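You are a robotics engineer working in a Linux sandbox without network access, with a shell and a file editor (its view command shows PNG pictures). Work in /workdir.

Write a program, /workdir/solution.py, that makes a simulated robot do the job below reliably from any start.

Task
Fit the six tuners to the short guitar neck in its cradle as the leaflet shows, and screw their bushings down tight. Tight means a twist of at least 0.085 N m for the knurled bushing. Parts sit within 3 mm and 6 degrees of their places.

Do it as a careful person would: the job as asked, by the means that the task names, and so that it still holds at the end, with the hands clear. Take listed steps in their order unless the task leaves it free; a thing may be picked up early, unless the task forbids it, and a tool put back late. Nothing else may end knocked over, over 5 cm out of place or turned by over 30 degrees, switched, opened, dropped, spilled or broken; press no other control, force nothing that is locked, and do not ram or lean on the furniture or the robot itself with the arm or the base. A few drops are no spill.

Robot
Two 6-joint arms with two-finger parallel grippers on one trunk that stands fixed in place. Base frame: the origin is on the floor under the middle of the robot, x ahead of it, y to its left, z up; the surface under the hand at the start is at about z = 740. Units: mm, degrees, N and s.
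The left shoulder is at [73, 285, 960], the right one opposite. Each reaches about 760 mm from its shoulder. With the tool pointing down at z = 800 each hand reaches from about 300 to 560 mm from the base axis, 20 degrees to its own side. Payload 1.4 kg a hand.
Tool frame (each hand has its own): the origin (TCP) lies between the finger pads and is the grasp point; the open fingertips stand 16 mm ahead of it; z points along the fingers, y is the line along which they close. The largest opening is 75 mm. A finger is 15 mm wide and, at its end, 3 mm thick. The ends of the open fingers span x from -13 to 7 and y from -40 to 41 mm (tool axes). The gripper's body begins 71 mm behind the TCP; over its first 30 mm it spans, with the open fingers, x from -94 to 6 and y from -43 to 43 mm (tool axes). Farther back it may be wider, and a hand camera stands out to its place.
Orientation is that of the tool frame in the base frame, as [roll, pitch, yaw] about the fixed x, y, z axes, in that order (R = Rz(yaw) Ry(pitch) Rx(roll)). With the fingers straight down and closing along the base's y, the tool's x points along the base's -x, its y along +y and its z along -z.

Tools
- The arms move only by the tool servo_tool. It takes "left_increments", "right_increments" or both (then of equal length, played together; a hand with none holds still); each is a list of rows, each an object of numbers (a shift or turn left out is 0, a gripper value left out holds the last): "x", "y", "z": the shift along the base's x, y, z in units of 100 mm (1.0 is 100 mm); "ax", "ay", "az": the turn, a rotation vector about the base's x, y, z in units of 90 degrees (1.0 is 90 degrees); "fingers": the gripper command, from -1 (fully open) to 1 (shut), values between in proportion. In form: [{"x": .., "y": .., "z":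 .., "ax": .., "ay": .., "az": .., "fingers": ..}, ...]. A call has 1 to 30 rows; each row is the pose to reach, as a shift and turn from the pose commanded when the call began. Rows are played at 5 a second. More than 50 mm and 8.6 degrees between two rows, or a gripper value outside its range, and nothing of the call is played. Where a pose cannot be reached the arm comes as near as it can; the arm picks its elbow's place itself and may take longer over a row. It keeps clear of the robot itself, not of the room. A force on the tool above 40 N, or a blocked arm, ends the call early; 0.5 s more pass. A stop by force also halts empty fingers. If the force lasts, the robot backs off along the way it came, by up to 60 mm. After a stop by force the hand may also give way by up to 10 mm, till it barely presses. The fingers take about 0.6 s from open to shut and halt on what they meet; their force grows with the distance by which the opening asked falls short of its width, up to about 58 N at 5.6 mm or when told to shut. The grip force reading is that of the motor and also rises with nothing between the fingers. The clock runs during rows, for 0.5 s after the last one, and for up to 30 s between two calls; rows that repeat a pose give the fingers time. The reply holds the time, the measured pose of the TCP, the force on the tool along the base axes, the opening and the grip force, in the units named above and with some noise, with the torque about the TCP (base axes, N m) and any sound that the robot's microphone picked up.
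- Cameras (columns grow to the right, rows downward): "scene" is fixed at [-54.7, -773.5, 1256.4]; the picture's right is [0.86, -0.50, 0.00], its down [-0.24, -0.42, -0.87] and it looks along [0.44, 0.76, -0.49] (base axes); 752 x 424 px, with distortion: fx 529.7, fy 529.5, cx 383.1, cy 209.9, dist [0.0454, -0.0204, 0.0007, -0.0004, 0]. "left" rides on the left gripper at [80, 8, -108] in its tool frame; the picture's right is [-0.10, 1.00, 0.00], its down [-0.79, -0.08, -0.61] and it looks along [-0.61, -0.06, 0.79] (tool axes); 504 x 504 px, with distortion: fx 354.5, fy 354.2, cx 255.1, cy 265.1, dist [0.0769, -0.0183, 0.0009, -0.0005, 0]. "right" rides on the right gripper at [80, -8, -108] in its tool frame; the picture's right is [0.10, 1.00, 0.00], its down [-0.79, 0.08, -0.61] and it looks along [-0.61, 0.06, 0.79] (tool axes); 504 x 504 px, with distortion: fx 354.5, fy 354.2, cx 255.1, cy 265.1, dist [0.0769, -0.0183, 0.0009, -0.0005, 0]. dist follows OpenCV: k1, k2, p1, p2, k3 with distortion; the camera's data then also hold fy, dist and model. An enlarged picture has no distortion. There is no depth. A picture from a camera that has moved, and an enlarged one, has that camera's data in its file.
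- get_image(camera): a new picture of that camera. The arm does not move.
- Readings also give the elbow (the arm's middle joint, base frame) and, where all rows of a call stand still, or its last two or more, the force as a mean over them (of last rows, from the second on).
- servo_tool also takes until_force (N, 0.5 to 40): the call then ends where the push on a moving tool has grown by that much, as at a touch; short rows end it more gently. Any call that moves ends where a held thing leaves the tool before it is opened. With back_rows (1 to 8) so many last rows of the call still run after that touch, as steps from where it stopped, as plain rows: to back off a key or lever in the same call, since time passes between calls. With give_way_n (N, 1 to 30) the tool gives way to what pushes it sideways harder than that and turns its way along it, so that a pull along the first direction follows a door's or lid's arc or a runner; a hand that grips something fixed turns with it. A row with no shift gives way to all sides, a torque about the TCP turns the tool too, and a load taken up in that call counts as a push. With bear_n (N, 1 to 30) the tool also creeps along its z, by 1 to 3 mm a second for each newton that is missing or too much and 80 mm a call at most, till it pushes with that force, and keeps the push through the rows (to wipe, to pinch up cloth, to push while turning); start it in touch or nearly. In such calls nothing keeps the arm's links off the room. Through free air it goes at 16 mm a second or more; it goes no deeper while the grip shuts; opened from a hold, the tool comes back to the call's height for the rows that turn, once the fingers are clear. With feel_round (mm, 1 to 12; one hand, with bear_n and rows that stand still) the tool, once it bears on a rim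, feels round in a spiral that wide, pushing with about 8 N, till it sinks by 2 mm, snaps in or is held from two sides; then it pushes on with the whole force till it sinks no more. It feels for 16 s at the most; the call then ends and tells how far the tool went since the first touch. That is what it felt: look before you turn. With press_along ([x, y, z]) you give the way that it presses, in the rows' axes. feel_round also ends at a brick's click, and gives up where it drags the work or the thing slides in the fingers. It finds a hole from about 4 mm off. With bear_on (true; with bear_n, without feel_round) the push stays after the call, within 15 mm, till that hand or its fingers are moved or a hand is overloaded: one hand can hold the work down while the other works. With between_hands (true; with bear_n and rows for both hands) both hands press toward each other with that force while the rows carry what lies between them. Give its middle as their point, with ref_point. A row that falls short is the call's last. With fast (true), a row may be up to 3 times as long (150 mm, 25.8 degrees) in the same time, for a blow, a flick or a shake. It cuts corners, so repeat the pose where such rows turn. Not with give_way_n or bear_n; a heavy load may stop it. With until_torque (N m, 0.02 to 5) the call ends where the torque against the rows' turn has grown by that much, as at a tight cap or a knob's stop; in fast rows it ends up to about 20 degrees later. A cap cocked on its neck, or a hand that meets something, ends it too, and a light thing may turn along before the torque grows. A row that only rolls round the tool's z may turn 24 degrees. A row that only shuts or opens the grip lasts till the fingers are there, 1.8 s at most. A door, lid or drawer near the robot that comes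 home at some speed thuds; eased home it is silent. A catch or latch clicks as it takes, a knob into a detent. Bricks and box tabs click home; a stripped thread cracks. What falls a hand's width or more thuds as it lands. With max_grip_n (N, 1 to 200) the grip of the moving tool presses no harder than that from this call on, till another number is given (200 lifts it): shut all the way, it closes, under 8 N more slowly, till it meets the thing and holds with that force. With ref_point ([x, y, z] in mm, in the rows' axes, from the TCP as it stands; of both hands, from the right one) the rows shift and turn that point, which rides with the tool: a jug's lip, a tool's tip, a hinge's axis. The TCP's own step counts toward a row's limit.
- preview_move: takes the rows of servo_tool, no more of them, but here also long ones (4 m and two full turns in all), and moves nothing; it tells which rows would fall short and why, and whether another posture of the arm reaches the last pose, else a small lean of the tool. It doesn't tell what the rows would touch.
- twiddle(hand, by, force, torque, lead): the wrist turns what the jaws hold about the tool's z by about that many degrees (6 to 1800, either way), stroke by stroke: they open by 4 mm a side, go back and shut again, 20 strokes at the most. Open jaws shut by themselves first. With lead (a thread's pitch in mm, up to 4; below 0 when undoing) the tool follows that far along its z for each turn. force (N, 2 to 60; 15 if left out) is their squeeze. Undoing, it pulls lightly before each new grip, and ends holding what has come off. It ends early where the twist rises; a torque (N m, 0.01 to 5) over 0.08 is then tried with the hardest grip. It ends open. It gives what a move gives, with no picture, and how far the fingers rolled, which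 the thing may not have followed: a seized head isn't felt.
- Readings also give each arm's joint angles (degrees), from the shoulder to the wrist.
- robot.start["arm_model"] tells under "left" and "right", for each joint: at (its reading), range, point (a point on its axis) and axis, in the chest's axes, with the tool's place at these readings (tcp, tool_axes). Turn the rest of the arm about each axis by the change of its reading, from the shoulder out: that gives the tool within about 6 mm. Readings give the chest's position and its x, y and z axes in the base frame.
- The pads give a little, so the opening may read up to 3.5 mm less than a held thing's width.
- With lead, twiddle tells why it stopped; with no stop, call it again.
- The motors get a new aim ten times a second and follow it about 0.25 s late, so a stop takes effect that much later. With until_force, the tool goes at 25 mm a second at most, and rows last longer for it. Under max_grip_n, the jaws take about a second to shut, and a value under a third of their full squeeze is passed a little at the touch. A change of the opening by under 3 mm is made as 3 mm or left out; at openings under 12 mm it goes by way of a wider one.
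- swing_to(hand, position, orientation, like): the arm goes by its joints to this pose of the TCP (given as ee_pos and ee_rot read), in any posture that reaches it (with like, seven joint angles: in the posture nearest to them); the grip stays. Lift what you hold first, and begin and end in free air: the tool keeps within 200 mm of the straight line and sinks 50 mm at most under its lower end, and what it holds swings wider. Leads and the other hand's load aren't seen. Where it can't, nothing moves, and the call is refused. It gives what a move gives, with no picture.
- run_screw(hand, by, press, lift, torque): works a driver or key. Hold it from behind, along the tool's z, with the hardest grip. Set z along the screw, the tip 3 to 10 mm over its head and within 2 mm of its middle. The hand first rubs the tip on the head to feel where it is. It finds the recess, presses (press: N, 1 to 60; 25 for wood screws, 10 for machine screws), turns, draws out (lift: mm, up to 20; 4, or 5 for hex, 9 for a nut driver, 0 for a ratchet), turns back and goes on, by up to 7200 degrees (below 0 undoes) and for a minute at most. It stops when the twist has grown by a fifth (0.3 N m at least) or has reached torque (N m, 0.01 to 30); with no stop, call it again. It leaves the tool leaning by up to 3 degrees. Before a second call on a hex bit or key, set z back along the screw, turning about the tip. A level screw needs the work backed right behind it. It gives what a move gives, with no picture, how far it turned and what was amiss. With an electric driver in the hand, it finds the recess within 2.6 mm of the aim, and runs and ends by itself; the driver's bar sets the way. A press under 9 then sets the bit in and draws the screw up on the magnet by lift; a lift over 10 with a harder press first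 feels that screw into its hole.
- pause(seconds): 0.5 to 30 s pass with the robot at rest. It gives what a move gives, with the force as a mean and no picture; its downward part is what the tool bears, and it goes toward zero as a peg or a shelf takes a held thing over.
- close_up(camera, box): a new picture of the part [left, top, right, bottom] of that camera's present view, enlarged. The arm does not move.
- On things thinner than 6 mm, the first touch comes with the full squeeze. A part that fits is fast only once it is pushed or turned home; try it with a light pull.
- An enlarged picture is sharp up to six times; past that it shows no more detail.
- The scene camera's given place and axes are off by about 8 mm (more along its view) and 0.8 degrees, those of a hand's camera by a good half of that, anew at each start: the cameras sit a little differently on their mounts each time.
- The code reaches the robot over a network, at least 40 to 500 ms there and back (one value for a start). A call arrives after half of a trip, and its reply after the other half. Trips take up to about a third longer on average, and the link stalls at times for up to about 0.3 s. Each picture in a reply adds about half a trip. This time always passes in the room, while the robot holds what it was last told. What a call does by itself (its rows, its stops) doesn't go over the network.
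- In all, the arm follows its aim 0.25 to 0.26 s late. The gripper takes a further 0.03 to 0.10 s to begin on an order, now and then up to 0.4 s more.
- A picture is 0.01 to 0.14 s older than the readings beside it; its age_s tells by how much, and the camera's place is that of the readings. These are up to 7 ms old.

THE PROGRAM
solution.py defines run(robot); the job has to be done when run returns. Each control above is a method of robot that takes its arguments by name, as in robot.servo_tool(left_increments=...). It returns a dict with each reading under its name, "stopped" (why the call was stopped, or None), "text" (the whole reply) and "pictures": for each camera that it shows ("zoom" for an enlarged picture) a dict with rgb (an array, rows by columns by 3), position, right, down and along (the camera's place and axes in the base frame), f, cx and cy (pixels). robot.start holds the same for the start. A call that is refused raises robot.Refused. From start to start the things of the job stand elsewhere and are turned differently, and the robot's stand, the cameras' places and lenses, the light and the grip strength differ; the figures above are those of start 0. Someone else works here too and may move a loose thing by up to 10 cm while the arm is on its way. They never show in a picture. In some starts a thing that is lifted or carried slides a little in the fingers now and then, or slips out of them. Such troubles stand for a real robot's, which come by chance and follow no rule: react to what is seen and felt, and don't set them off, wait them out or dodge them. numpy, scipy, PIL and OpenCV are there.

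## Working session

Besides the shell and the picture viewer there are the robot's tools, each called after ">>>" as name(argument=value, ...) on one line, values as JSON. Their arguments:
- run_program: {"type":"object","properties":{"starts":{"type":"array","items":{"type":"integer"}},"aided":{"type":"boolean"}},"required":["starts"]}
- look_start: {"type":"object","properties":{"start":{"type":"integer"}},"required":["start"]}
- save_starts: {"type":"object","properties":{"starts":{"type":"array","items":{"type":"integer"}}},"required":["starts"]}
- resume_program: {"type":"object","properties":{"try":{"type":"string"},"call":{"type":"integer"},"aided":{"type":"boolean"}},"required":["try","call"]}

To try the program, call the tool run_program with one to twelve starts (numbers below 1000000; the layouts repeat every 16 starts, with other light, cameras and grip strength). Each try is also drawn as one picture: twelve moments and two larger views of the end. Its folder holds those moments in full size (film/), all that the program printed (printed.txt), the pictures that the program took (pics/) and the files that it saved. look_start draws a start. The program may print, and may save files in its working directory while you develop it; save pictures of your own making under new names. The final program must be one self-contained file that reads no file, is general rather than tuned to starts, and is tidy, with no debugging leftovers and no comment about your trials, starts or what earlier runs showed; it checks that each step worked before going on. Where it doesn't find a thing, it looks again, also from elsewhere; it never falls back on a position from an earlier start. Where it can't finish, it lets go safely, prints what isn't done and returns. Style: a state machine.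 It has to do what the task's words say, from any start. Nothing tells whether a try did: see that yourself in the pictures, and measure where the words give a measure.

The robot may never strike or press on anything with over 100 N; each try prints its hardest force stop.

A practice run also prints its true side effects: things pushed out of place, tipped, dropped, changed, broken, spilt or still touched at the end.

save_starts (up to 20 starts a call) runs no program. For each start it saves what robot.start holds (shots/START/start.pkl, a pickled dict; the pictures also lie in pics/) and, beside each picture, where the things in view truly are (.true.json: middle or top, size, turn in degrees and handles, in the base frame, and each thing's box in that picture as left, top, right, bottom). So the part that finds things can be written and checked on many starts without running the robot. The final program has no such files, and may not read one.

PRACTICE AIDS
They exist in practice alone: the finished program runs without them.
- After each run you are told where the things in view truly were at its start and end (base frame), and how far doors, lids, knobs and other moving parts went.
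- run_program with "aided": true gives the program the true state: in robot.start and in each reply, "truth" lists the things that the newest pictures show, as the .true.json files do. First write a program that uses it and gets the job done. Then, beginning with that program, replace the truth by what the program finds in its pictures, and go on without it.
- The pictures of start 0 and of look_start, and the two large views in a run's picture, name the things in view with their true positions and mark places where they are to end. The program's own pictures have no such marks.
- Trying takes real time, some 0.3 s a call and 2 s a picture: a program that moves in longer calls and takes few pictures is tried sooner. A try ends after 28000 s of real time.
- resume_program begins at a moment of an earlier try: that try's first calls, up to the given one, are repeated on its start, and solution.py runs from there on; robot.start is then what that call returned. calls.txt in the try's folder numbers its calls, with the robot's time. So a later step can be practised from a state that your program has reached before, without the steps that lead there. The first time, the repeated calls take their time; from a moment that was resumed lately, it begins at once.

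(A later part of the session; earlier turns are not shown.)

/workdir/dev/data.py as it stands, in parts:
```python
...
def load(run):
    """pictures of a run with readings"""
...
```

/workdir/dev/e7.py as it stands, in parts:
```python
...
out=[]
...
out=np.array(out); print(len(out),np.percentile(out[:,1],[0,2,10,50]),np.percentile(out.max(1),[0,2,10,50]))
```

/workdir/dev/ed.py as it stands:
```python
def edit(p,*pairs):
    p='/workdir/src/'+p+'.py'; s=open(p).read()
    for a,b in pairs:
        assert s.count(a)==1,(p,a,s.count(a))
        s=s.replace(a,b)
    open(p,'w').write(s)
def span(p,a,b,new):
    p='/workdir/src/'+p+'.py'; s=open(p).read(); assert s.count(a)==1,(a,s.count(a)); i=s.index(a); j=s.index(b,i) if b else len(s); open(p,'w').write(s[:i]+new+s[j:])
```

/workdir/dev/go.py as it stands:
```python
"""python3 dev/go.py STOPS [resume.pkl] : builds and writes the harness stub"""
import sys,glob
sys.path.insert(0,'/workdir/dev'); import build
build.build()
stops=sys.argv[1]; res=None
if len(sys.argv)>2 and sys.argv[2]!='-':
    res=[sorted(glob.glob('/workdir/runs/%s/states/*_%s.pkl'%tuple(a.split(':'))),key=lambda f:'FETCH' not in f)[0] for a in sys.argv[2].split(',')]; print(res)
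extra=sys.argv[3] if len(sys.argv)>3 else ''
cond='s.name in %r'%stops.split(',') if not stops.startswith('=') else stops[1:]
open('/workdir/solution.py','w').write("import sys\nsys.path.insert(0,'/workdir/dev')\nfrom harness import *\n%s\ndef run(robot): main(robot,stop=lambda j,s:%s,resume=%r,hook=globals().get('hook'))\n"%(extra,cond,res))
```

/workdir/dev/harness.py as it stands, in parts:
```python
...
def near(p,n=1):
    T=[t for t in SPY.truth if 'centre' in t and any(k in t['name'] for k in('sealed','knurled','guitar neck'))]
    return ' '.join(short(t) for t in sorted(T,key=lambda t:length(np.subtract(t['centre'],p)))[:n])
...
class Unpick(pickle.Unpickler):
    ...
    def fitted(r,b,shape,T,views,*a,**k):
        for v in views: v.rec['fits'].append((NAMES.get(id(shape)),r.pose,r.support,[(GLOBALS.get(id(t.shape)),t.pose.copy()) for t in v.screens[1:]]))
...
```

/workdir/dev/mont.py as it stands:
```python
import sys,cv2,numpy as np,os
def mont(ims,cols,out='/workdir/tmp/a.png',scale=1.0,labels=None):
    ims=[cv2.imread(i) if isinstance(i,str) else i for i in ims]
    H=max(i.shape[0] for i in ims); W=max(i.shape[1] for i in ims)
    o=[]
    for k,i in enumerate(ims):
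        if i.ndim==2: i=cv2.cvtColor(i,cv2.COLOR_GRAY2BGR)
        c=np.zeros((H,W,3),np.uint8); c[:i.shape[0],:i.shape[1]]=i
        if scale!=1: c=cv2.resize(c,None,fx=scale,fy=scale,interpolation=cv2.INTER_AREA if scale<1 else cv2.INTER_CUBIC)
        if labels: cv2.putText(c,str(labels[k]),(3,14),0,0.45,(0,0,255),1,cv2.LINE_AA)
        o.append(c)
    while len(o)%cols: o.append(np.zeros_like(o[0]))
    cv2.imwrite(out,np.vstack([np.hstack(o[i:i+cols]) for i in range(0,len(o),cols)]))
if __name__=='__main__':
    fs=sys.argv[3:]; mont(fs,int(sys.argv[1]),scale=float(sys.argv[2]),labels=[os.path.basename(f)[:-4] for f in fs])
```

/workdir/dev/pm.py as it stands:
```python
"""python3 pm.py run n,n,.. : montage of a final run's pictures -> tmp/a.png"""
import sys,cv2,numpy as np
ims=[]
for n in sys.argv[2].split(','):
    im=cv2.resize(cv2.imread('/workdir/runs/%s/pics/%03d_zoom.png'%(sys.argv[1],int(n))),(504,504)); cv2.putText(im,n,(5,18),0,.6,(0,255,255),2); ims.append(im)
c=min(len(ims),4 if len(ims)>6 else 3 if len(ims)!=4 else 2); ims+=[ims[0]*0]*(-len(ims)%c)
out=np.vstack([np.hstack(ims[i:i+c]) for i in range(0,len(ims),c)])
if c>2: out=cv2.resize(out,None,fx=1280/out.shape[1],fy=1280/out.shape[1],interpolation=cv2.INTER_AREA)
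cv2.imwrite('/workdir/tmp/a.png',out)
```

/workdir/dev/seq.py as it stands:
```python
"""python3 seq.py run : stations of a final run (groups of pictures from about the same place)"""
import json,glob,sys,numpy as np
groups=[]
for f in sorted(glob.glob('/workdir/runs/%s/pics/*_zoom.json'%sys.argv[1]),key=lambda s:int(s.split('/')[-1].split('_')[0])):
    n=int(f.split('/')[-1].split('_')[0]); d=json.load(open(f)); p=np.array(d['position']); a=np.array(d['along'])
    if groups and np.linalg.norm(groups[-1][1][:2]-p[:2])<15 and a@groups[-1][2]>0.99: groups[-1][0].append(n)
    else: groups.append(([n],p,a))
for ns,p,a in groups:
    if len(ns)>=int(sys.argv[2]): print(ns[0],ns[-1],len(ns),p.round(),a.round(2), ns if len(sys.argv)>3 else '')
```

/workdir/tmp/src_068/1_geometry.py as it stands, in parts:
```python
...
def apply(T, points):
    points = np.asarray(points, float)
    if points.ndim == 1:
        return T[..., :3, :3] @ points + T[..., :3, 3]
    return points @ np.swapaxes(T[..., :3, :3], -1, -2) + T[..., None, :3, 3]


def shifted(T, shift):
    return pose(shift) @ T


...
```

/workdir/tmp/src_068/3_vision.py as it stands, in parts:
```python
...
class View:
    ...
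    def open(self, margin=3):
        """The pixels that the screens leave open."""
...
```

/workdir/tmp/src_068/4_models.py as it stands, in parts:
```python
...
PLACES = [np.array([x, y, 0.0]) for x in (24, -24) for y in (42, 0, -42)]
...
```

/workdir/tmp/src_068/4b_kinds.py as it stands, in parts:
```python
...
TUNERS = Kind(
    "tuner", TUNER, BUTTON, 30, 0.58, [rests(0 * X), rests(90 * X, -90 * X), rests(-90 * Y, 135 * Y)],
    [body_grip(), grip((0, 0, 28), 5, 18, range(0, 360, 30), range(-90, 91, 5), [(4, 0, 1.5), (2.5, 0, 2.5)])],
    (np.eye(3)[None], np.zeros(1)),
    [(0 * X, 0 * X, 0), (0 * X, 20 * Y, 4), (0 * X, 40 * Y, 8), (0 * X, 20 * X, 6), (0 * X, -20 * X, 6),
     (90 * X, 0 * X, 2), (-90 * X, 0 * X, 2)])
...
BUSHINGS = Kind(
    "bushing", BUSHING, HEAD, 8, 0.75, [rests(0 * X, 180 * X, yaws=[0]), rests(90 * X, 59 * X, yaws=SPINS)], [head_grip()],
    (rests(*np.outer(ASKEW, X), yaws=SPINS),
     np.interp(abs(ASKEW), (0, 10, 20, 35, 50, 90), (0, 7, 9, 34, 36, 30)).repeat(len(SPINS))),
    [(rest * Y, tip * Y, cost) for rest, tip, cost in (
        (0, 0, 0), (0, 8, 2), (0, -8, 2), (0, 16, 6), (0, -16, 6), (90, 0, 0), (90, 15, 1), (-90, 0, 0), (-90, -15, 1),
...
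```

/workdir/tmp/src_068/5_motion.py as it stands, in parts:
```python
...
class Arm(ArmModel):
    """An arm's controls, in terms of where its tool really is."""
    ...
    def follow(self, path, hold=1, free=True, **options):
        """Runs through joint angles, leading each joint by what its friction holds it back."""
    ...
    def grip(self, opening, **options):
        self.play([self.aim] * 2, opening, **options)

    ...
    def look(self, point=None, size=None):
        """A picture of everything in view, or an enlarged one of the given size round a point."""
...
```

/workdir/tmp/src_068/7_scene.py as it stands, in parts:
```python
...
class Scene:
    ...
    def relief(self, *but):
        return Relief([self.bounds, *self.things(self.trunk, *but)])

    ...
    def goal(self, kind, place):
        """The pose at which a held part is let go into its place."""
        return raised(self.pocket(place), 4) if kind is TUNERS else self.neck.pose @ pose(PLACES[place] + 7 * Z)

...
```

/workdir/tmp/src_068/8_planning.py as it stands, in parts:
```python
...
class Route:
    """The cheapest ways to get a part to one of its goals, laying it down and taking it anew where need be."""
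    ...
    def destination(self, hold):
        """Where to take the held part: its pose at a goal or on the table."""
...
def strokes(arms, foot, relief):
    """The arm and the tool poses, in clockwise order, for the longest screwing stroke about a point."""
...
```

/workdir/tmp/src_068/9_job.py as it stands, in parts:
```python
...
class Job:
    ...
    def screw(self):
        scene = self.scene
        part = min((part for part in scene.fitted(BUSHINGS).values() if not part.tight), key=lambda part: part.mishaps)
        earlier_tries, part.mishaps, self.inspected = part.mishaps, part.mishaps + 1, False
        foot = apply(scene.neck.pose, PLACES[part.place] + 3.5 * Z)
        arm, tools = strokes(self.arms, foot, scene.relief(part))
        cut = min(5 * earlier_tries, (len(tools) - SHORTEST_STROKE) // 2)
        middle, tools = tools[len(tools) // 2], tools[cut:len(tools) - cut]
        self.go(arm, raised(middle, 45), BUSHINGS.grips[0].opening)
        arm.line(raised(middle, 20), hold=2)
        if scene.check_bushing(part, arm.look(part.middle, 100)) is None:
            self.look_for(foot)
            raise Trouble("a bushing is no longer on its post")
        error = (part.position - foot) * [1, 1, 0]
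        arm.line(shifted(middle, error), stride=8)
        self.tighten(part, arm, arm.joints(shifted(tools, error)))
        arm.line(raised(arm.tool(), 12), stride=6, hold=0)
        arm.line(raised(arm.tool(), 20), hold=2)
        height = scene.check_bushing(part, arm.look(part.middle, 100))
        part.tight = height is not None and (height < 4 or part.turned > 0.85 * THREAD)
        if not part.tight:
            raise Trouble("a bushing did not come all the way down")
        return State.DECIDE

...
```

View /workdir/tmp/a.png

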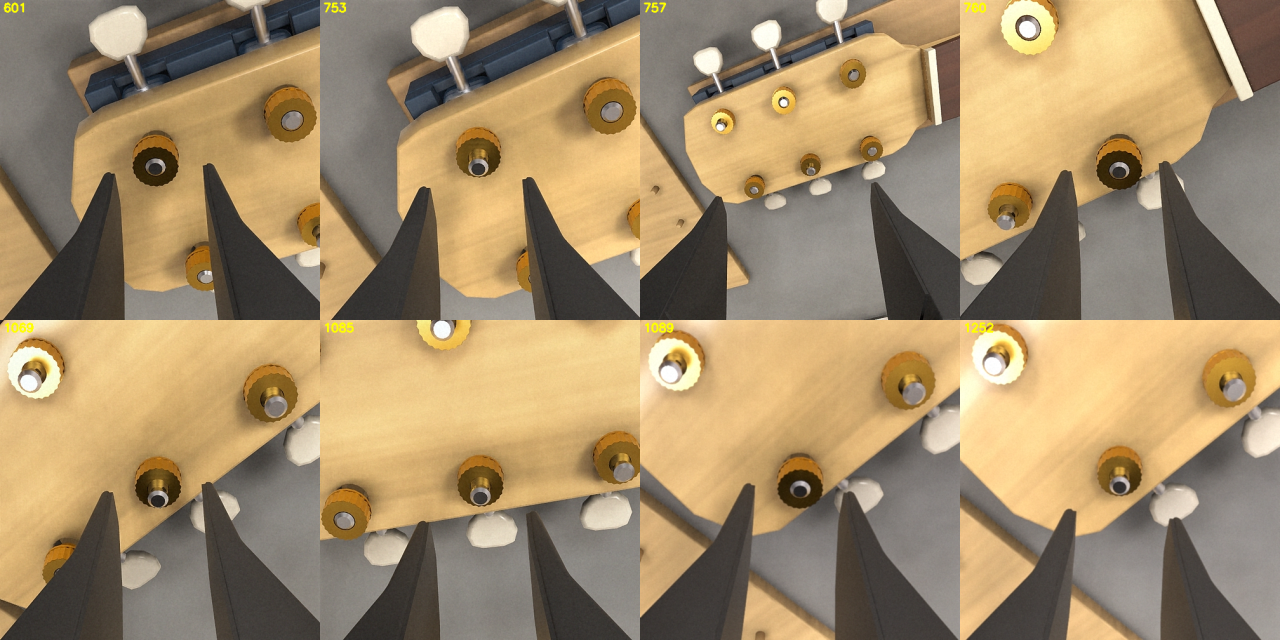

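```bash
cd /workdir; for d in runs/05[489]_*; do s=${d##*start}; echo "L$((s%16)) ${d#runs/} $(grep '  strokes' $d/log.txt | awk '{printf "%s%s/%s ", substr($2,1,1),$3,$5}')"; done | sort -V; grep -l "neither arm\|jaws missed" runs/*/printed.txt | xargs grep -c "neither arm\|jaws missed"; python3 dev/pm.py 068_start403 538,542,597,985
```

```text
L0 059_start112 r240/0 r245/0 r240/0 r240/0 r240/0 r240/0 
L1 059_start113 l235/0 l235/0 r240/0 r240/0 r240/0 l245/0 
L2 054_start18 l235/0 l235/5 l235/0 l235/5 l230/10 l235/0 
L2 059_start114 l235/5 l235/0 l235/5 l235/0 l235/0 l230/10 l155/10 
L3 059_start115 l235/0 r240/0 r240/0 l240/0 l240/0 l240/0 
L4 054_start20 l235/0 l240/0 r240/0 l240/0 r240/0 l240/0 
L4 058_start100 l235/0 r240/0 r240/0 l240/0 l240/0 l240/0 
L5 054_start21 r230/10 r235/0 l235/5 l235/0 l235/0 l235/0 
L5 058_start101 r235/0 r230/10 l235/0 l235/5 l235/0 l235/0 
L5 059_start117 r230/10 l235/0 r235/0 l235/0 l235/0 l235/5 
L6 054_start22 l235/0 l235/5 l235/0 l235/0 l245/0 l235/0 
L6 058_start102 l95/0 l90/0 l100/5 l85/0 l75/0 l75/0 
L6 059_start118 l235/0 l235/5 l235/0 l235/0 l235/0 l245/0 
L7 054_start23 r240/0 l235/0 r240/0 r245/0 r240/0 r240/0 
L7 058_start103 r240/0 r240/0 r240/0 r245/0 l235/0 r240/0 
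L7 059_start119 r240/0 r245/0 l235/0 r240/0 r240/0 r240/0 
L8 058_start104 l235/0 l245/0 r145/10 l245/0 l235/0 l100/0 l235/0 
L9 054_start25 r240/0 r235/0 l235/0 r235/0 l235/0 l235/0 
L9 058_start105 r235/0 l235/0 r240/0 r235/0 l235/0 l235/0 
L10 054_start26 l235/0 l240/0 l240/0 l245/0 l245/0 l245/0 
L10 058_start106 
L10 059_start122 l245/0 l240/0 l245/0 l240/0 l235/0 l245/0 
L10 059_start138 l245/0 l240/0 l235/0 l240/0 l245/0 l245/0 
L11 054_start27 r235/0 r235/0 r240/0 r235/5 r240/0 r235/0 
L11 058_start107 r235/5 r235/0 r240/0 r235/0 r240/0 r235/0 
L11 059_start123 r105/0 r235/0 r240/0 r110/0 r105/0 r115/5 
L12 054_start28 l240/0 l240/0 l240/0 l235/0 l245/0 l240/0 
L12 058_start108 l240/0 l240/0 l240/0 l235/0 l240/0 l245/0 
L13 054_start29 
L13 058_start109 r230/0 r230/5 r115/0 l120/15 r230/0 l235/5 
L13 059_start125 r230/0 r230/5 r230/0 r230/10 r235/0 l235/5 
L14 054_start30 r235/0 r235/0 r240/0 r235/0 r235/0 r235/5 r115/0 
L14 058_start110 r235/0 r235/0 r235/0 r235/5 r235/0 r240/0 
L14 059_start126 r235/0 r240/0 r235/0 r235/0 r235/0 r235/5 
L15 054_start31 r235/0 r235/0 l235/0 r240/0 r235/0 r240/0 
L15 058_start111 r235/0 r235/0 r235/0 l235/0 r240/0 r240/0 
runs/058_start104/printed.txt:1
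runs/059_start114/printed.txt:1
runs/060_start214/printed.txt:1
runs/068_start403/printed.txt:2
```

View /workdir/tmp/a.png

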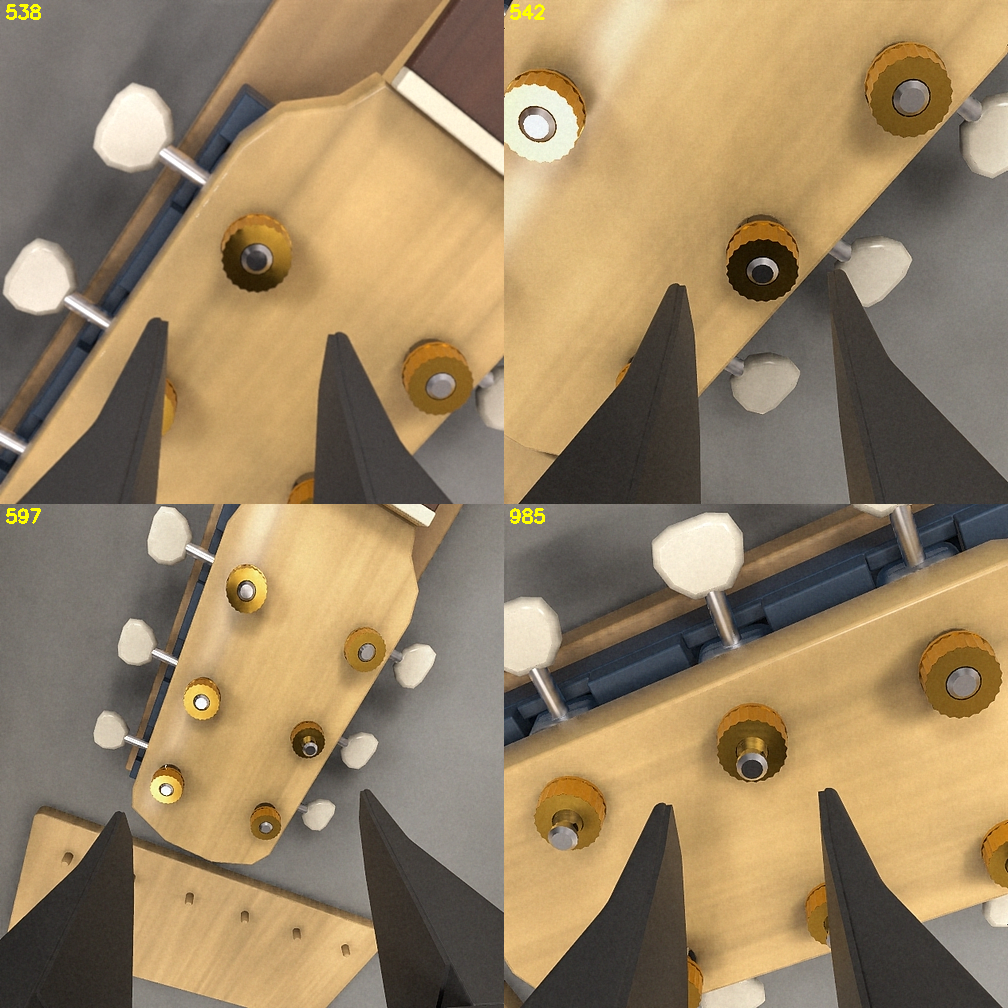

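```bash
cd /workdir/dev; cat > q5.py <<'E'
import glob,sys,time
from dv import *
from harness import Unpick
j,_=Unpick(open(glob.glob('/workdir/runs/067_start313/states/SCREW_*.pkl')[0],'rb')).load(); s=j.scene; T0=s.neck.pose
for d in (0,1.5,2.5,3.5,5):
    s.neck.pose=shifted(T0,[d*.6,d*.8,0]); out=[]
    for own in (0,1):
        r=[]
        for place in (0,4):
            part=s.fitted(BUSHINGS)[place]; foot=apply(s.neck.pose,PLACES[place]+3.5*Z)
            try: r.append(5*len(strokes(j.arms,foot,s.relief(part,*[s.fitted(TUNERS)[place]]*own))[1]))
            except Trouble: r.append(0)
        out.append(r)
    print('neck estimate off by',d,'strokes with own post',out[0],'without',out[1])
f=sorted(glob.glob('/workdir/runs/067_start313/states/SET_BUSHING_*.pkl'),key=lambda f:int(f.split('_')[-1][:-4]))[-1]
j,_=Unpick(open(f,'rb')).load(); s=j.scene; T0=s.neck.pose
for d in (0,1.5,2.5,3.5,5,7):
    s.neck.pose=shifted(T0,[d*.6,d*.8,0])
    goals=np.array([s.goal(BUSHINGS,p) for p in range(6) if p not in s.fitted(BUSHINGS)])
    r=Route(BUSHINGS,goals,s,j.arms,()); print(d,len(goals),r.destination(j.hold)[:3,3].round())
E
python3 q5.py; python3 seq.py 068_start405 12 x | cut -c1-200;  python3 seq.py 068_start404 12 x | cut -c1-200
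```

```text
neck estimate off by 0 strokes with own post [235, 235] without [235, 235]
neck estimate off by 1.5 strokes with own post [235, 235] without [235, 235]
neck estimate off by 2.5 strokes with own post [120, 135] without [235, 235]
neck estimate off by 3.5 strokes with own post [70, 75] without [235, 235]
neck estimate off by 5 strokes with own post [0, 0] without [235, 235]
0 1 [344. -48. 797.]
1.5 1 [345. -47. 797.]
2.5 1 [345. -46. 797.]
3.5 1 [346. -45. 797.]
5 1 [347. -44. 797.]
7 1 [348. -42. 797.]
328 433 44 [316. 100. 937.] [ 0.57 -0.07 -0.82] [328, 330, 333, 336, 338, 340, 343, 345, 347, 350, 352, 354, 358, 360, 362, 365, 367, 369, 372, 374, 376, 379, 381, 384, 387, 389, 391, 394, 396, 398, 4
437 471 16 [ 356.  -46. 1050.] [ 0.02 -0.09 -1.  ] [437, 439, 441, 443, 445, 447, 448, 450, 452, 454, 456, 458, 461, 463, 465, 471]
```

```bash
cd /workdir; python3 dev/pm.py 068_start405 328,333,336,345,431,433,437,441; python3 dev/seq.py 068_start405 1 | sed -n 38,62p | cut -c1-90
```

```text
131 132 2 [ 445.  210. 1069.] [ 0.04  0.07 -1.  ] 
134 146 6 [244. -16. 932.] [ 0.52  0.2  -0.83] 
149 161 4 [316.  60. 942.] [ 0.58 -0.06 -0.81] 
164 178 7 [ 478. -217.  933.] [ 0.01  0.64 -0.76] 
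180 192 4 [300.   8. 930.] [ 0.67  0.12 -0.73] 
195 208 7 [422. -46. 928.] [ 0.13 -0.67 -0.73] 
210 222 4 [341.   7. 923.] [ 0.74  0.12 -0.66] 
224 235 5 [ 243. -191.  907.] [ 0.83  0.21 -0.52] 
237 256 7 [323.  53. 910.] [ 0.84  0.11 -0.53] 
259 263 3 [ 286. -368.  893.] [ 0.65  0.59 -0.47] 
266 270 2 [ 297. -357.  838.] [ 0.65  0.59 -0.48] 
272 284 4 [314.  96. 900.] [ 0.88  0.1  -0.47] 
288 290 3 [449. -20. 866.] [ 0.93 -0.31 -0.18] 
292 301 3 [460. -30. 829.] [ 0.93 -0.32 -0.18] 
304 304 1 [506.  71. 824.] [-0.09  0.97  0.23] 
310 310 1 [512.  38. 805.] [-0.11  0.97  0.22] 
315 326 5 [561. 260. 919.] [-0.4  -0.53 -0.75] 
328 433 44 [316. 100. 937.] [ 0.57 -0.07 -0.82] 
436 456 7 [242.  76. 927.] [ 0.44 -0.37 -0.82] 
458 470 4 [317. 102. 939.] [ 0.57 -0.07 -0.82] 
473 473 1 [ 442.   84. 1013.] [ 0.06  0.06 -1.  ] 
476 476 1 [ 414.   12. 1039.] [ 0.22 -0.04 -0.97] 
478 484 3 [573. 226. 951.] [-0.03  0.43 -0.9 ] 
491 510 9 [ 414.   12. 1038.] [ 0.22 -0.04 -0.97] 
513 524 6 [382.  -7. 910.] [ 0.63 -0.21 -0.74] [ WARN:0@0.057] global loadsave.cpp:275 findDecoder imread_('/workdir/runs/068_start405/pics/431_zoom.png'): can't open/read file: check file path/integrity
Traceback (most recent call last):
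  File "/workdir/dev/pm.py", line 5, in <module>
    im=cv2.resize(cv2.imread('/workdir/runs/%s/pics/%03d_zoom.png'%(sys.argv[1],int(n))),(504,504)); cv2.putText(im,n,(5,18),0,.6,(0,255,255),2); ims.append(im)
cv2.error: OpenCV(4.12.0) /io/opencv/modules/imgproc/src/resize.cpp:4208: error: (-215:Assertion failed) !ssize.empty() in function 'resize'
```

View /workdir/tmp/a.png

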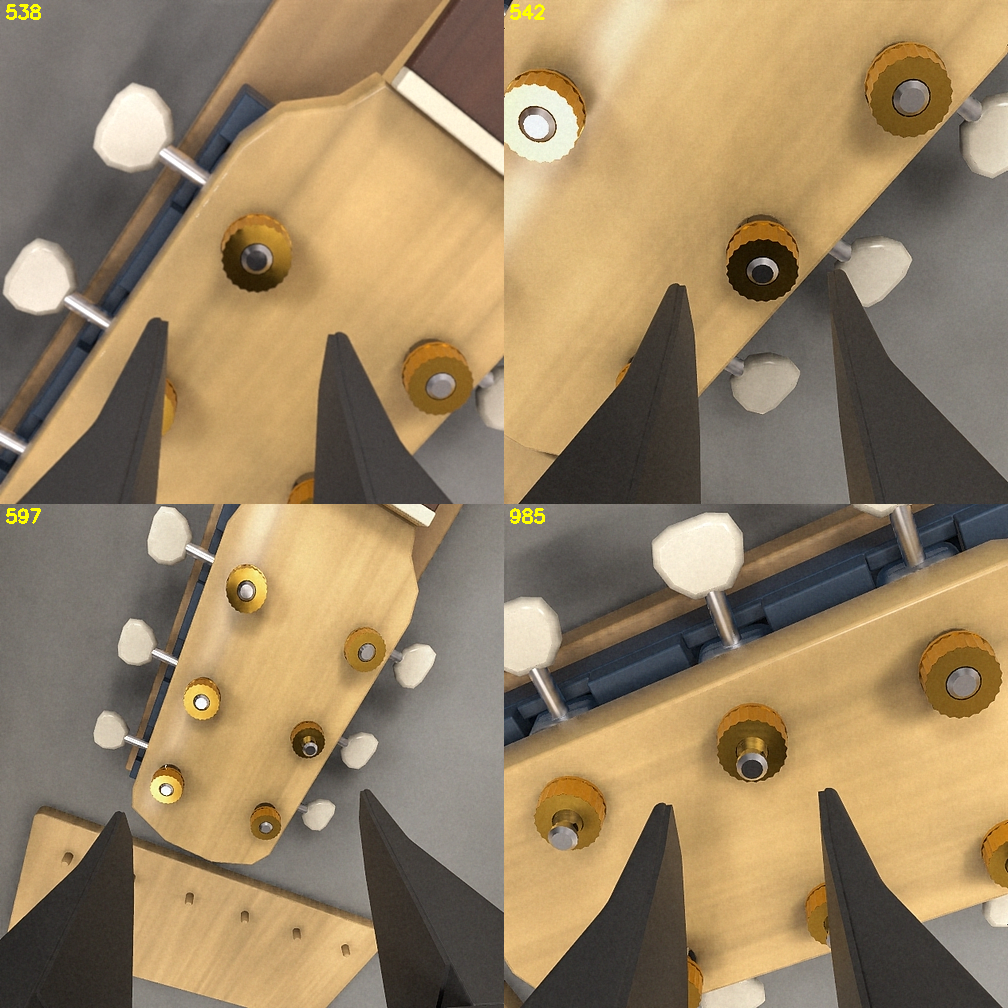

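```bash
cd /workdir; python3 dev/pm.py 068_start405 326,328,333,336,345,433,436,463
```

```text
(no output)
```

View /workdir/tmp/a.png

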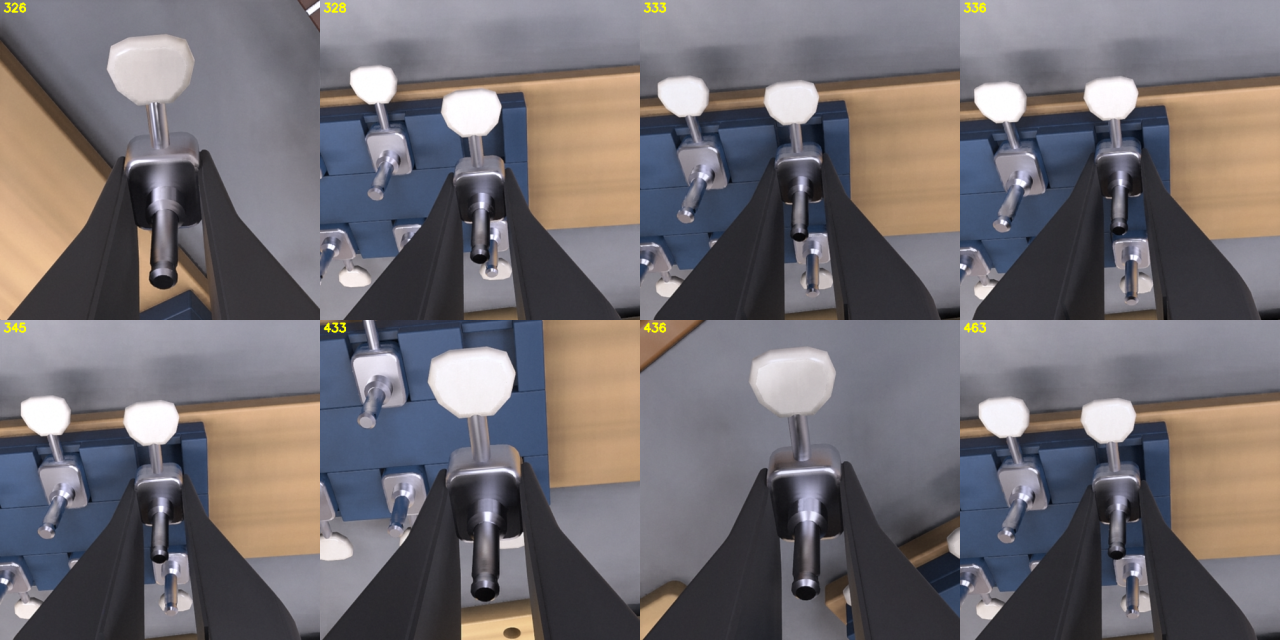

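```bash
cd /workdir/dev; python3 - <<'E'
from ed import *
edit('9_job',('''strokes(self.arms, foot, scene.relief(part))''','''strokes(self.arms, foot, scene.relief(part, scene.fitted(TUNERS).get(part.place)))'''))
E
cd ..; ls runs/067_start313/states | grep SCREW; cat > tmp/hooktight.txt <<'E'
def hook(job,state):
    import harness
    tighten=Job.tighten; follow=Arm.follow
    def noted(self,path,*a,**k):
        t0=np.array(harness.SPY.last[self.side+'_wrist_torque']); q0=self.q[5]
        r=follow(self,path,*a,**k)
        if 'until_torque' in k: log('      TQ asked',k['until_torque'],'free',r,'rolled %.1f'%(self.q[5]-q0),'lag %.2f'%(self.aim-self.q)[5],'torque z before %.3f after %.3f'%(t0[2],harness.SPY.last[self.side+'_wrist_torque'][2]),harness.SPY.last['stopped'])
        return r
    Arm.follow=noted
    def more(self,part,arm,path):
        tighten(self,part,arm,path)
        def truth(tag):
            arm.look(part.middle,100); log('  TRUE',tag,near(part.middle),'turned',part.turned)
        truth('program')
        mid=len(path)//2; at=np.abs(path[:,5]-arm.q[5]).argmin(); arm.follow([*path[at:mid:(4 if mid>at else -4)],path[mid]],fast=True)
        for tq in (0.085,0.12,0.17,0.22):
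            arm.follow([path[mid-2],path[mid]]); arm.grip(0)
            arm.follow(np.linspace(path[mid],path[mid+6],16)[1:],free=False,until_torque=tq); arm.grip(25); truth(tq)
    Job.tighten=more
E
python3 dev/go.py '=s.name=="FINISH" or sum(p.tight for p in j.scene.fitted(BUSHINGS).values())>=3' 067_start313:548 "$(cat tmp/hooktight.txt)"; python3 dev/lint.py
```

```text
SCREW_548.pkl
['/workdir/runs/067_start313/states/SCREW_548.pkl']
lines 2348 long []
undefined set()
unused set()
unused attrs set()
[]
```

>>> resume_program(try="067_start313", call=548, aided=true)

```text
start 313: the program ran to its end; ended at 1560 s after 242 calls; force stops 0; side effects: none; picture: runs/069_start313/film.png
truly, at the start (base frame, mm): short guitar neck middle [491.0, 256.0, 753.0], turned -93.0 degrees; sealed tuner middle [683.0, -214.0, 760.0], turned -46.0 degrees; sealed tuner middle [359.0, -314.0, 760.0], turned -124.0 degrees; sealed tuner middle [387.0, -210.0, 769.0], turned -180.0 degrees; sealed tuner middle [455.0, -199.0, 769.0], turned -76.0 degrees; sealed tuner middle [243.0, -233.0, 760.0], turned -97.0 degrees; sealed tuner middle [570.0, -194.0, 760.0], turned 55.0 degrees; knurled bushing middle [580.0, -84.0, 746.0], turned 118.0 degrees; knurled bushing middle [569.0, -4.0, 746.0], turned 122.0 degrees; knurled bushing middle [446.0, -137.0, 755.0], turned -135.0 degrees; knurled bushing middle [455.0, -87.0, 746.0], turned -87.0 degrees; knurled bushing middle [423.0, -97.0, 746.0], turned -135.0 degrees; knurled bushing middle [492.0, -138.0, 755.0], turned -21.0 degrees; neck cradle middle [367.0, 220.0, 765.0], turned -90.0 degrees; tuner board middle [407.0, -185.0, 749.0], turned -90.0 degrees
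truly, at the end (base frame, mm): short guitar neck middle [366.0, 213.0, 790.0], turned -90.0 degrees; sealed tuner middle [328.0, -4.0, 785.0], turned 90.0 degrees; sealed tuner middle [406.0, 37.0, 785.0], turned -94.0 degrees; sealed tuner middle [406.0, -47.0, 785.0], turned -94.0 degrees; sealed tuner middle [406.0, -5.0, 785.0], turned -94.0 degrees; sealed tuner middle [328.0, 38.0, 785.0], turned 90.0 degrees; knurled bushing middle [343.0, -4.0, 798.0], turned 151.0 degrees; knurled bushing middle [391.0, -4.0, 792.0], turned 173.0 degrees; knurled bushing middle [343.0, -46.0, 798.0], turned -89.0 degrees; knurled bushing middle [391.0, -46.0, 792.0], turned -79.0 degrees; knurled bushing middle [391.0, 38.0, 792.0], turned -77.0 degrees; tuner board middle [407.0, -185.0, 749.0], turned -90.0 degrees; neck cradle middle [367.0, 221.0, 765.0], turned -90.0 degrees; red plug middle [469.0, -550.0, 746.0], turned 90.0 degrees; tuner leaflet middle [751.0, 96.0, 873.0], turned -85.0 degrees; red patch lead middle [489.0, -466.0, 743.0]
[790 t=1559 real=1110 pics=21]
```

```bash
cd /workdir; grep -E "TRUE|TQ|strokes|PRINT" runs/069_start313/log.txt | head -100; md5sum tmp/solution_068.py solution.py build/final.py; diff tmp/solution_068.py build/final.py
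```

```text
  strokes right 235 lean 0 q3min 74
      TQ asked 0.1 free True rolled 217.2 lag 1.85 torque z before -0.040 after 0.050 None
      TQ asked 0.1 free True rolled 218.5 lag 0.85 torque z before -0.050 after 0.020 None
      TQ asked 0.1 free True rolled 218.4 lag 1.41 torque z before -0.020 after 0.070 None
      TQ asked 0.1 free True rolled 218.1 lag 1.49 torque z before -0.050 after 0.060 None
      TQ asked 0.1 free True rolled 217.9 lag 1.74 torque z before -0.040 after 0.040 None
      TQ asked 0.1 free True rolled 218.5 lag 1.32 torque z before -0.020 after 0.040 None
      TQ asked 0.1 free True rolled 218.1 lag 1.74 torque z before -0.020 after 0.070 None
      TQ asked 0.1 free True rolled 218.2 lag 1.55 torque z before -0.040 after 0.080 None
      TQ asked 0.1 free True rolled 218.5 lag 1.05 torque z before -0.020 after 0.050 None
      TQ asked 0.1 free False rolled 139.4 lag 0.00 torque z before -0.050 after -0.130 stopped in row 30 (right hand): the torque grew by the amount asked; the commanded pose is now the measured one
      TQ asked 0.12 free False rolled 1.9 lag 0.00 torque z before -0.020 after -0.150 stopped in row 3 (right hand): the torque grew by the amount asked; the commanded pose is now the measured one
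      TQ asked 0.12 free False rolled 1.6 lag 0.00 torque z before -0.070 after -0.130 stopped in row 3 (right hand): the torque grew by the amount asked; the commanded pose is now the measured one
  TRUE program bush[391, -47, 792] y-58 t0 turned 2220
      TQ asked 0.085 free False rolled 5.7 lag 0.00 torque z before 0.040 after 0.030 stopped in row 4 (right hand): the torque grew by the amount asked; the commanded pose is now the measured one
  TRUE 0.085 bush[391, -47, 792] y-65 t0 turned 2220
      TQ asked 0.12 free False rolled 4.5 lag 0.00 torque z before 0.090 after -0.060 stopped in row 4 (right hand): the torque grew by the amount asked; the commanded pose is now the measured one
  TRUE 0.12 bush[391, -47, 792] y-70 t0 turned 2220
      TQ asked 0.17 free False rolled 9.0 lag 0.00 torque z before 0.090 after -0.140 stopped in row 8 (right hand): the torque grew by the amount asked; the commanded pose is now the measured one
  TRUE 0.17 bush[391, -47, 792] y-78 t0 turned 2220
      TQ asked 0.22 free False rolled 1.7 lag 0.00 torque z before 0.050 after -0.070 stopped in row 3 (right hand): the torque grew by the amount asked; the commanded pose is now the measured one
  TRUE 0.22 bush[391, -47, 792] y-79 t0 turned 2220
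  strokes left 235 lean 0 q3min 74
      TQ asked 0.1 free True rolled 217.9 lag 1.09 torque z before -0.080 after 0.040 None
      TQ asked 0.1 free True rolled 218.2 lag 1.03 torque z before -0.030 after 0.060 None
      TQ asked 0.1 free True rolled 218.7 lag 0.74 torque z before 0.000 after 0.090 None
      TQ asked 0.1 free True rolled 218.3 lag 1.25 torque z before -0.040 after 0.020 None
      TQ asked 0.1 free True rolled 218.1 lag 1.44 torque z before -0.050 after 0.020 None
      TQ asked 0.1 free True rolled 218.4 lag 1.29 torque z before -0.050 after 0.080 None
      TQ asked 0.1 free True rolled 218.5 lag 1.23 torque z before -0.030 after 0.030 None
      TQ asked 0.1 free True rolled 218.6 lag 0.92 torque z before -0.050 after 0.070 None
      TQ asked 0.1 free True rolled 218.6 lag 0.95 torque z before -0.060 after 0.060 None
      TQ asked 0.1 free True rolled 218.8 lag 0.97 torque z before -0.070 after 0.080 None
      TQ asked 0.1 free False rolled 208.9 lag 0.00 torque z before -0.050 after -0.180 stopped in row 15 (left hand): the torque grew by the amount asked; the commanded pose is now the measured one
      TQ asked 0.12 free False rolled 1.5 lag 0.00 torque z before -0.020 after -0.170 stopped in row 3 (left hand): the torque grew by the amount asked; the commanded pose is now the measured one
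      TQ asked 0.12 free False rolled 1.2 lag 0.00 torque z before -0.010 after -0.090 stopped in row 3 (left hand): the torque grew by the amount asked; the commanded pose is now the measured one
  TRUE program bush[391, 37, 792] y-57 t0 turned 2520
      TQ asked 0.085 free False rolled 3.2 lag 0.00 torque z before 0.020 after -0.030 stopped in row 3 (left hand): the torque grew by the amount asked; the commanded pose is now the measured one
  TRUE 0.085 bush[391, 37, 792] y-60 t0 turned 2520
      TQ asked 0.12 free False rolled 0.9 lag 0.00 torque z before 0.020 after -0.020 stopped in row 3 (left hand): the torque grew by the amount asked; the commanded pose is now the measured one
  TRUE 0.12 bush[391, 38, 792] y-61 t0 turned 2520
      TQ asked 0.17 free False rolled 1.4 lag 0.00 torque z before 0.030 after -0.060 stopped in row 3 (left hand): the torque grew by the amount asked; the commanded pose is now the measured one
  TRUE 0.17 bush[391, 38, 792] y-62 t0 turned 2520
      TQ asked 0.22 free False rolled 23.0 lag 0.00 torque z before 0.010 after 0.000 stopped in row 15 (left hand): the torque grew by the amount asked; the commanded pose is now the measured one
  TRUE 0.22 bush[391, 38, 792] y-77 t0 turned 2520
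  strokes left 235 lean 0 q3min 60
      TQ asked 0.1 free True rolled 218.6 lag 1.91 torque z before -0.010 after 0.070 None
      TQ asked 0.1 free True rolled 220.0 lag 0.92 torque z before -0.060 after 0.040 None
      TQ asked 0.1 free True rolled 219.0 lag 1.60 torque z before -0.020 after 0.060 None
      TQ asked 0.1 free True rolled 218.9 lag 1.72 torque z before 0.000 after 0.030 None
      TQ asked 0.1 free True rolled 219.0 lag 1.69 torque z before -0.040 after 0.060 None
      TQ asked 0.1 free True rolled 219.3 lag 1.42 torque z before 0.000 after 0.010 None
      TQ asked 0.1 free True rolled 219.2 lag 1.30 torque z before -0.040 after 0.030 None
      TQ asked 0.1 free True rolled 219.3 lag 1.23 torque z before -0.040 after 0.080 None
      TQ asked 0.1 free True rolled 219.6 lag 0.95 torque z before -0.010 after 0.030 None
      TQ asked 0.1 free False rolled 167.1 lag 0.00 torque z before -0.020 after -0.170 stopped in row 7 (left hand): the torque grew by the amount asked; the commanded pose is now the measured one
      TQ asked 0.12 free False rolled 2.2 lag 0.00 torque z before -0.020 after -0.230 stopped in row 3 (left hand): the torque grew by the amount asked; the commanded pose is now the measured one
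      TQ asked 0.12 free False rolled 0.6 lag 0.00 torque z before -0.020 after 0.000 stopped in row 3 (left hand): the torque grew by the amount asked; the commanded pose is now the measured one
  TRUE program bush[391, -4, 792] y176 t0 turned 2245
      TQ asked 0.085 free False rolled 2.8 lag 0.00 torque z before 0.040 after -0.140 stopped in row 4 (left hand): the torque grew by the amount asked; the commanded pose is now the measured one
  TRUE 0.085 bush[391, -4, 792] y176 t0 turned 2245
      TQ asked 0.12 free False rolled 1.7 lag 0.00 torque z before 0.040 after -0.150 stopped in row 3 (left hand): the torque grew by the amount asked; the commanded pose is now the measured one
  TRUE 0.12 bush[391, -4, 792] y175 t0 turned 2245
      TQ asked 0.17 free False rolled 1.2 lag 0.00 torque z before 0.010 after -0.080 stopped in row 3 (left hand): the torque grew by the amount asked; the commanded pose is now the measured one
  TRUE 0.17 bush[391, -4, 792] y174 t0 turned 2245
      TQ asked 0.22 free False rolled 0.9 lag 0.00 torque z before 0.040 after -0.050 stopped in row 3 (left hand): the torque grew by the amount asked; the commanded pose is now the measured one
  TRUE 0.22 bush[391, -4, 792] y173 t0 turned 2245
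97080f8e5e00a04503004451d84ce642  tmp/solution_068.py
e41a13e7dd2e056585eecf22c5bdf229  solution.py
a4209eae580e93f8bc503ce8a1bba4c4  build/final.py
2198c2198
<         arm, tools = strokes(self.arms, foot, scene.relief(part))
---
>         arm, tools = strokes(self.arms, foot, scene.relief(part, scene.fitted(TUNERS).get(part.place)))
```

```bash
cd /workdir; cat solution.py | head -80; ls runs | tail -20; ls runs/069_start313
```

```text
import sys
sys.path.insert(0,'/workdir/dev')
from harness import *
def hook(job,state):
    import harness
    tighten=Job.tighten; follow=Arm.follow
    def noted(self,path,*a,**k):
        t0=np.array(harness.SPY.last[self.side+'_wrist_torque']); q0=self.q[5]
        r=follow(self,path,*a,**k)
        if 'until_torque' in k: log('      TQ asked',k['until_torque'],'free',r,'rolled %.1f'%(self.q[5]-q0),'lag %.2f'%(self.aim-self.q)[5],'torque z before %.3f after %.3f'%(t0[2],harness.SPY.last[self.side+'_wrist_torque'][2]),harness.SPY.last['stopped'])
        return r
    Arm.follow=noted
    def more(self,part,arm,path):
        tighten(self,part,arm,path)
        def truth(tag):
            arm.look(part.middle,100); log('  TRUE',tag,near(part.middle),'turned',part.turned)
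        truth('program')
        mid=len(path)//2; at=np.abs(path[:,5]-arm.q[5]).argmin(); arm.follow([*path[at:mid:(4 if mid>at else -4)],path[mid]],fast=True)
        for tq in (0.085,0.12,0.17,0.22):
            arm.follow([path[mid-2],path[mid]]); arm.grip(0)
            arm.follow(np.linspace(path[mid],path[mid+6],16)[1:],free=False,until_torque=tq); arm.grip(25); truth(tq)
    Job.tighten=more
def run(robot): main(robot,stop=lambda j,s:s.name=="FINISH" or sum(p.tight for p in j.scene.fitted(BUSHINGS).values())>=3,resume=['/workdir/runs/067_start313/states/SCREW_548.pkl'],hook=globals().get('hook'))
066_start314
066_start315
066_start316
066_start317
066_start318
067_start312
067_start313
068_start400
068_start401
068_start402
068_start403
068_start404
068_start405
068_start406
068_start407
068_start408
068_start409
068_start410
068_start411
069_start313
calls.txt
film
film.png
log.txt
pics
printed.txt
solution.py
states
v0000.jpg
v0001.jpg
v0002.jpg
v0003.jpg
v0004.jpg
v0005.jpg
v0006.jpg
v0007.jpg
v0008.jpg
v0009.jpg
v0010.jpg
v0011.jpg
v0012.jpg
v0013.jpg
v0014.jpg
v0015.jpg
v0016.jpg
v0017.jpg
v0018.jpg
v0019.jpg
v0020.jpg
views.pkl
```

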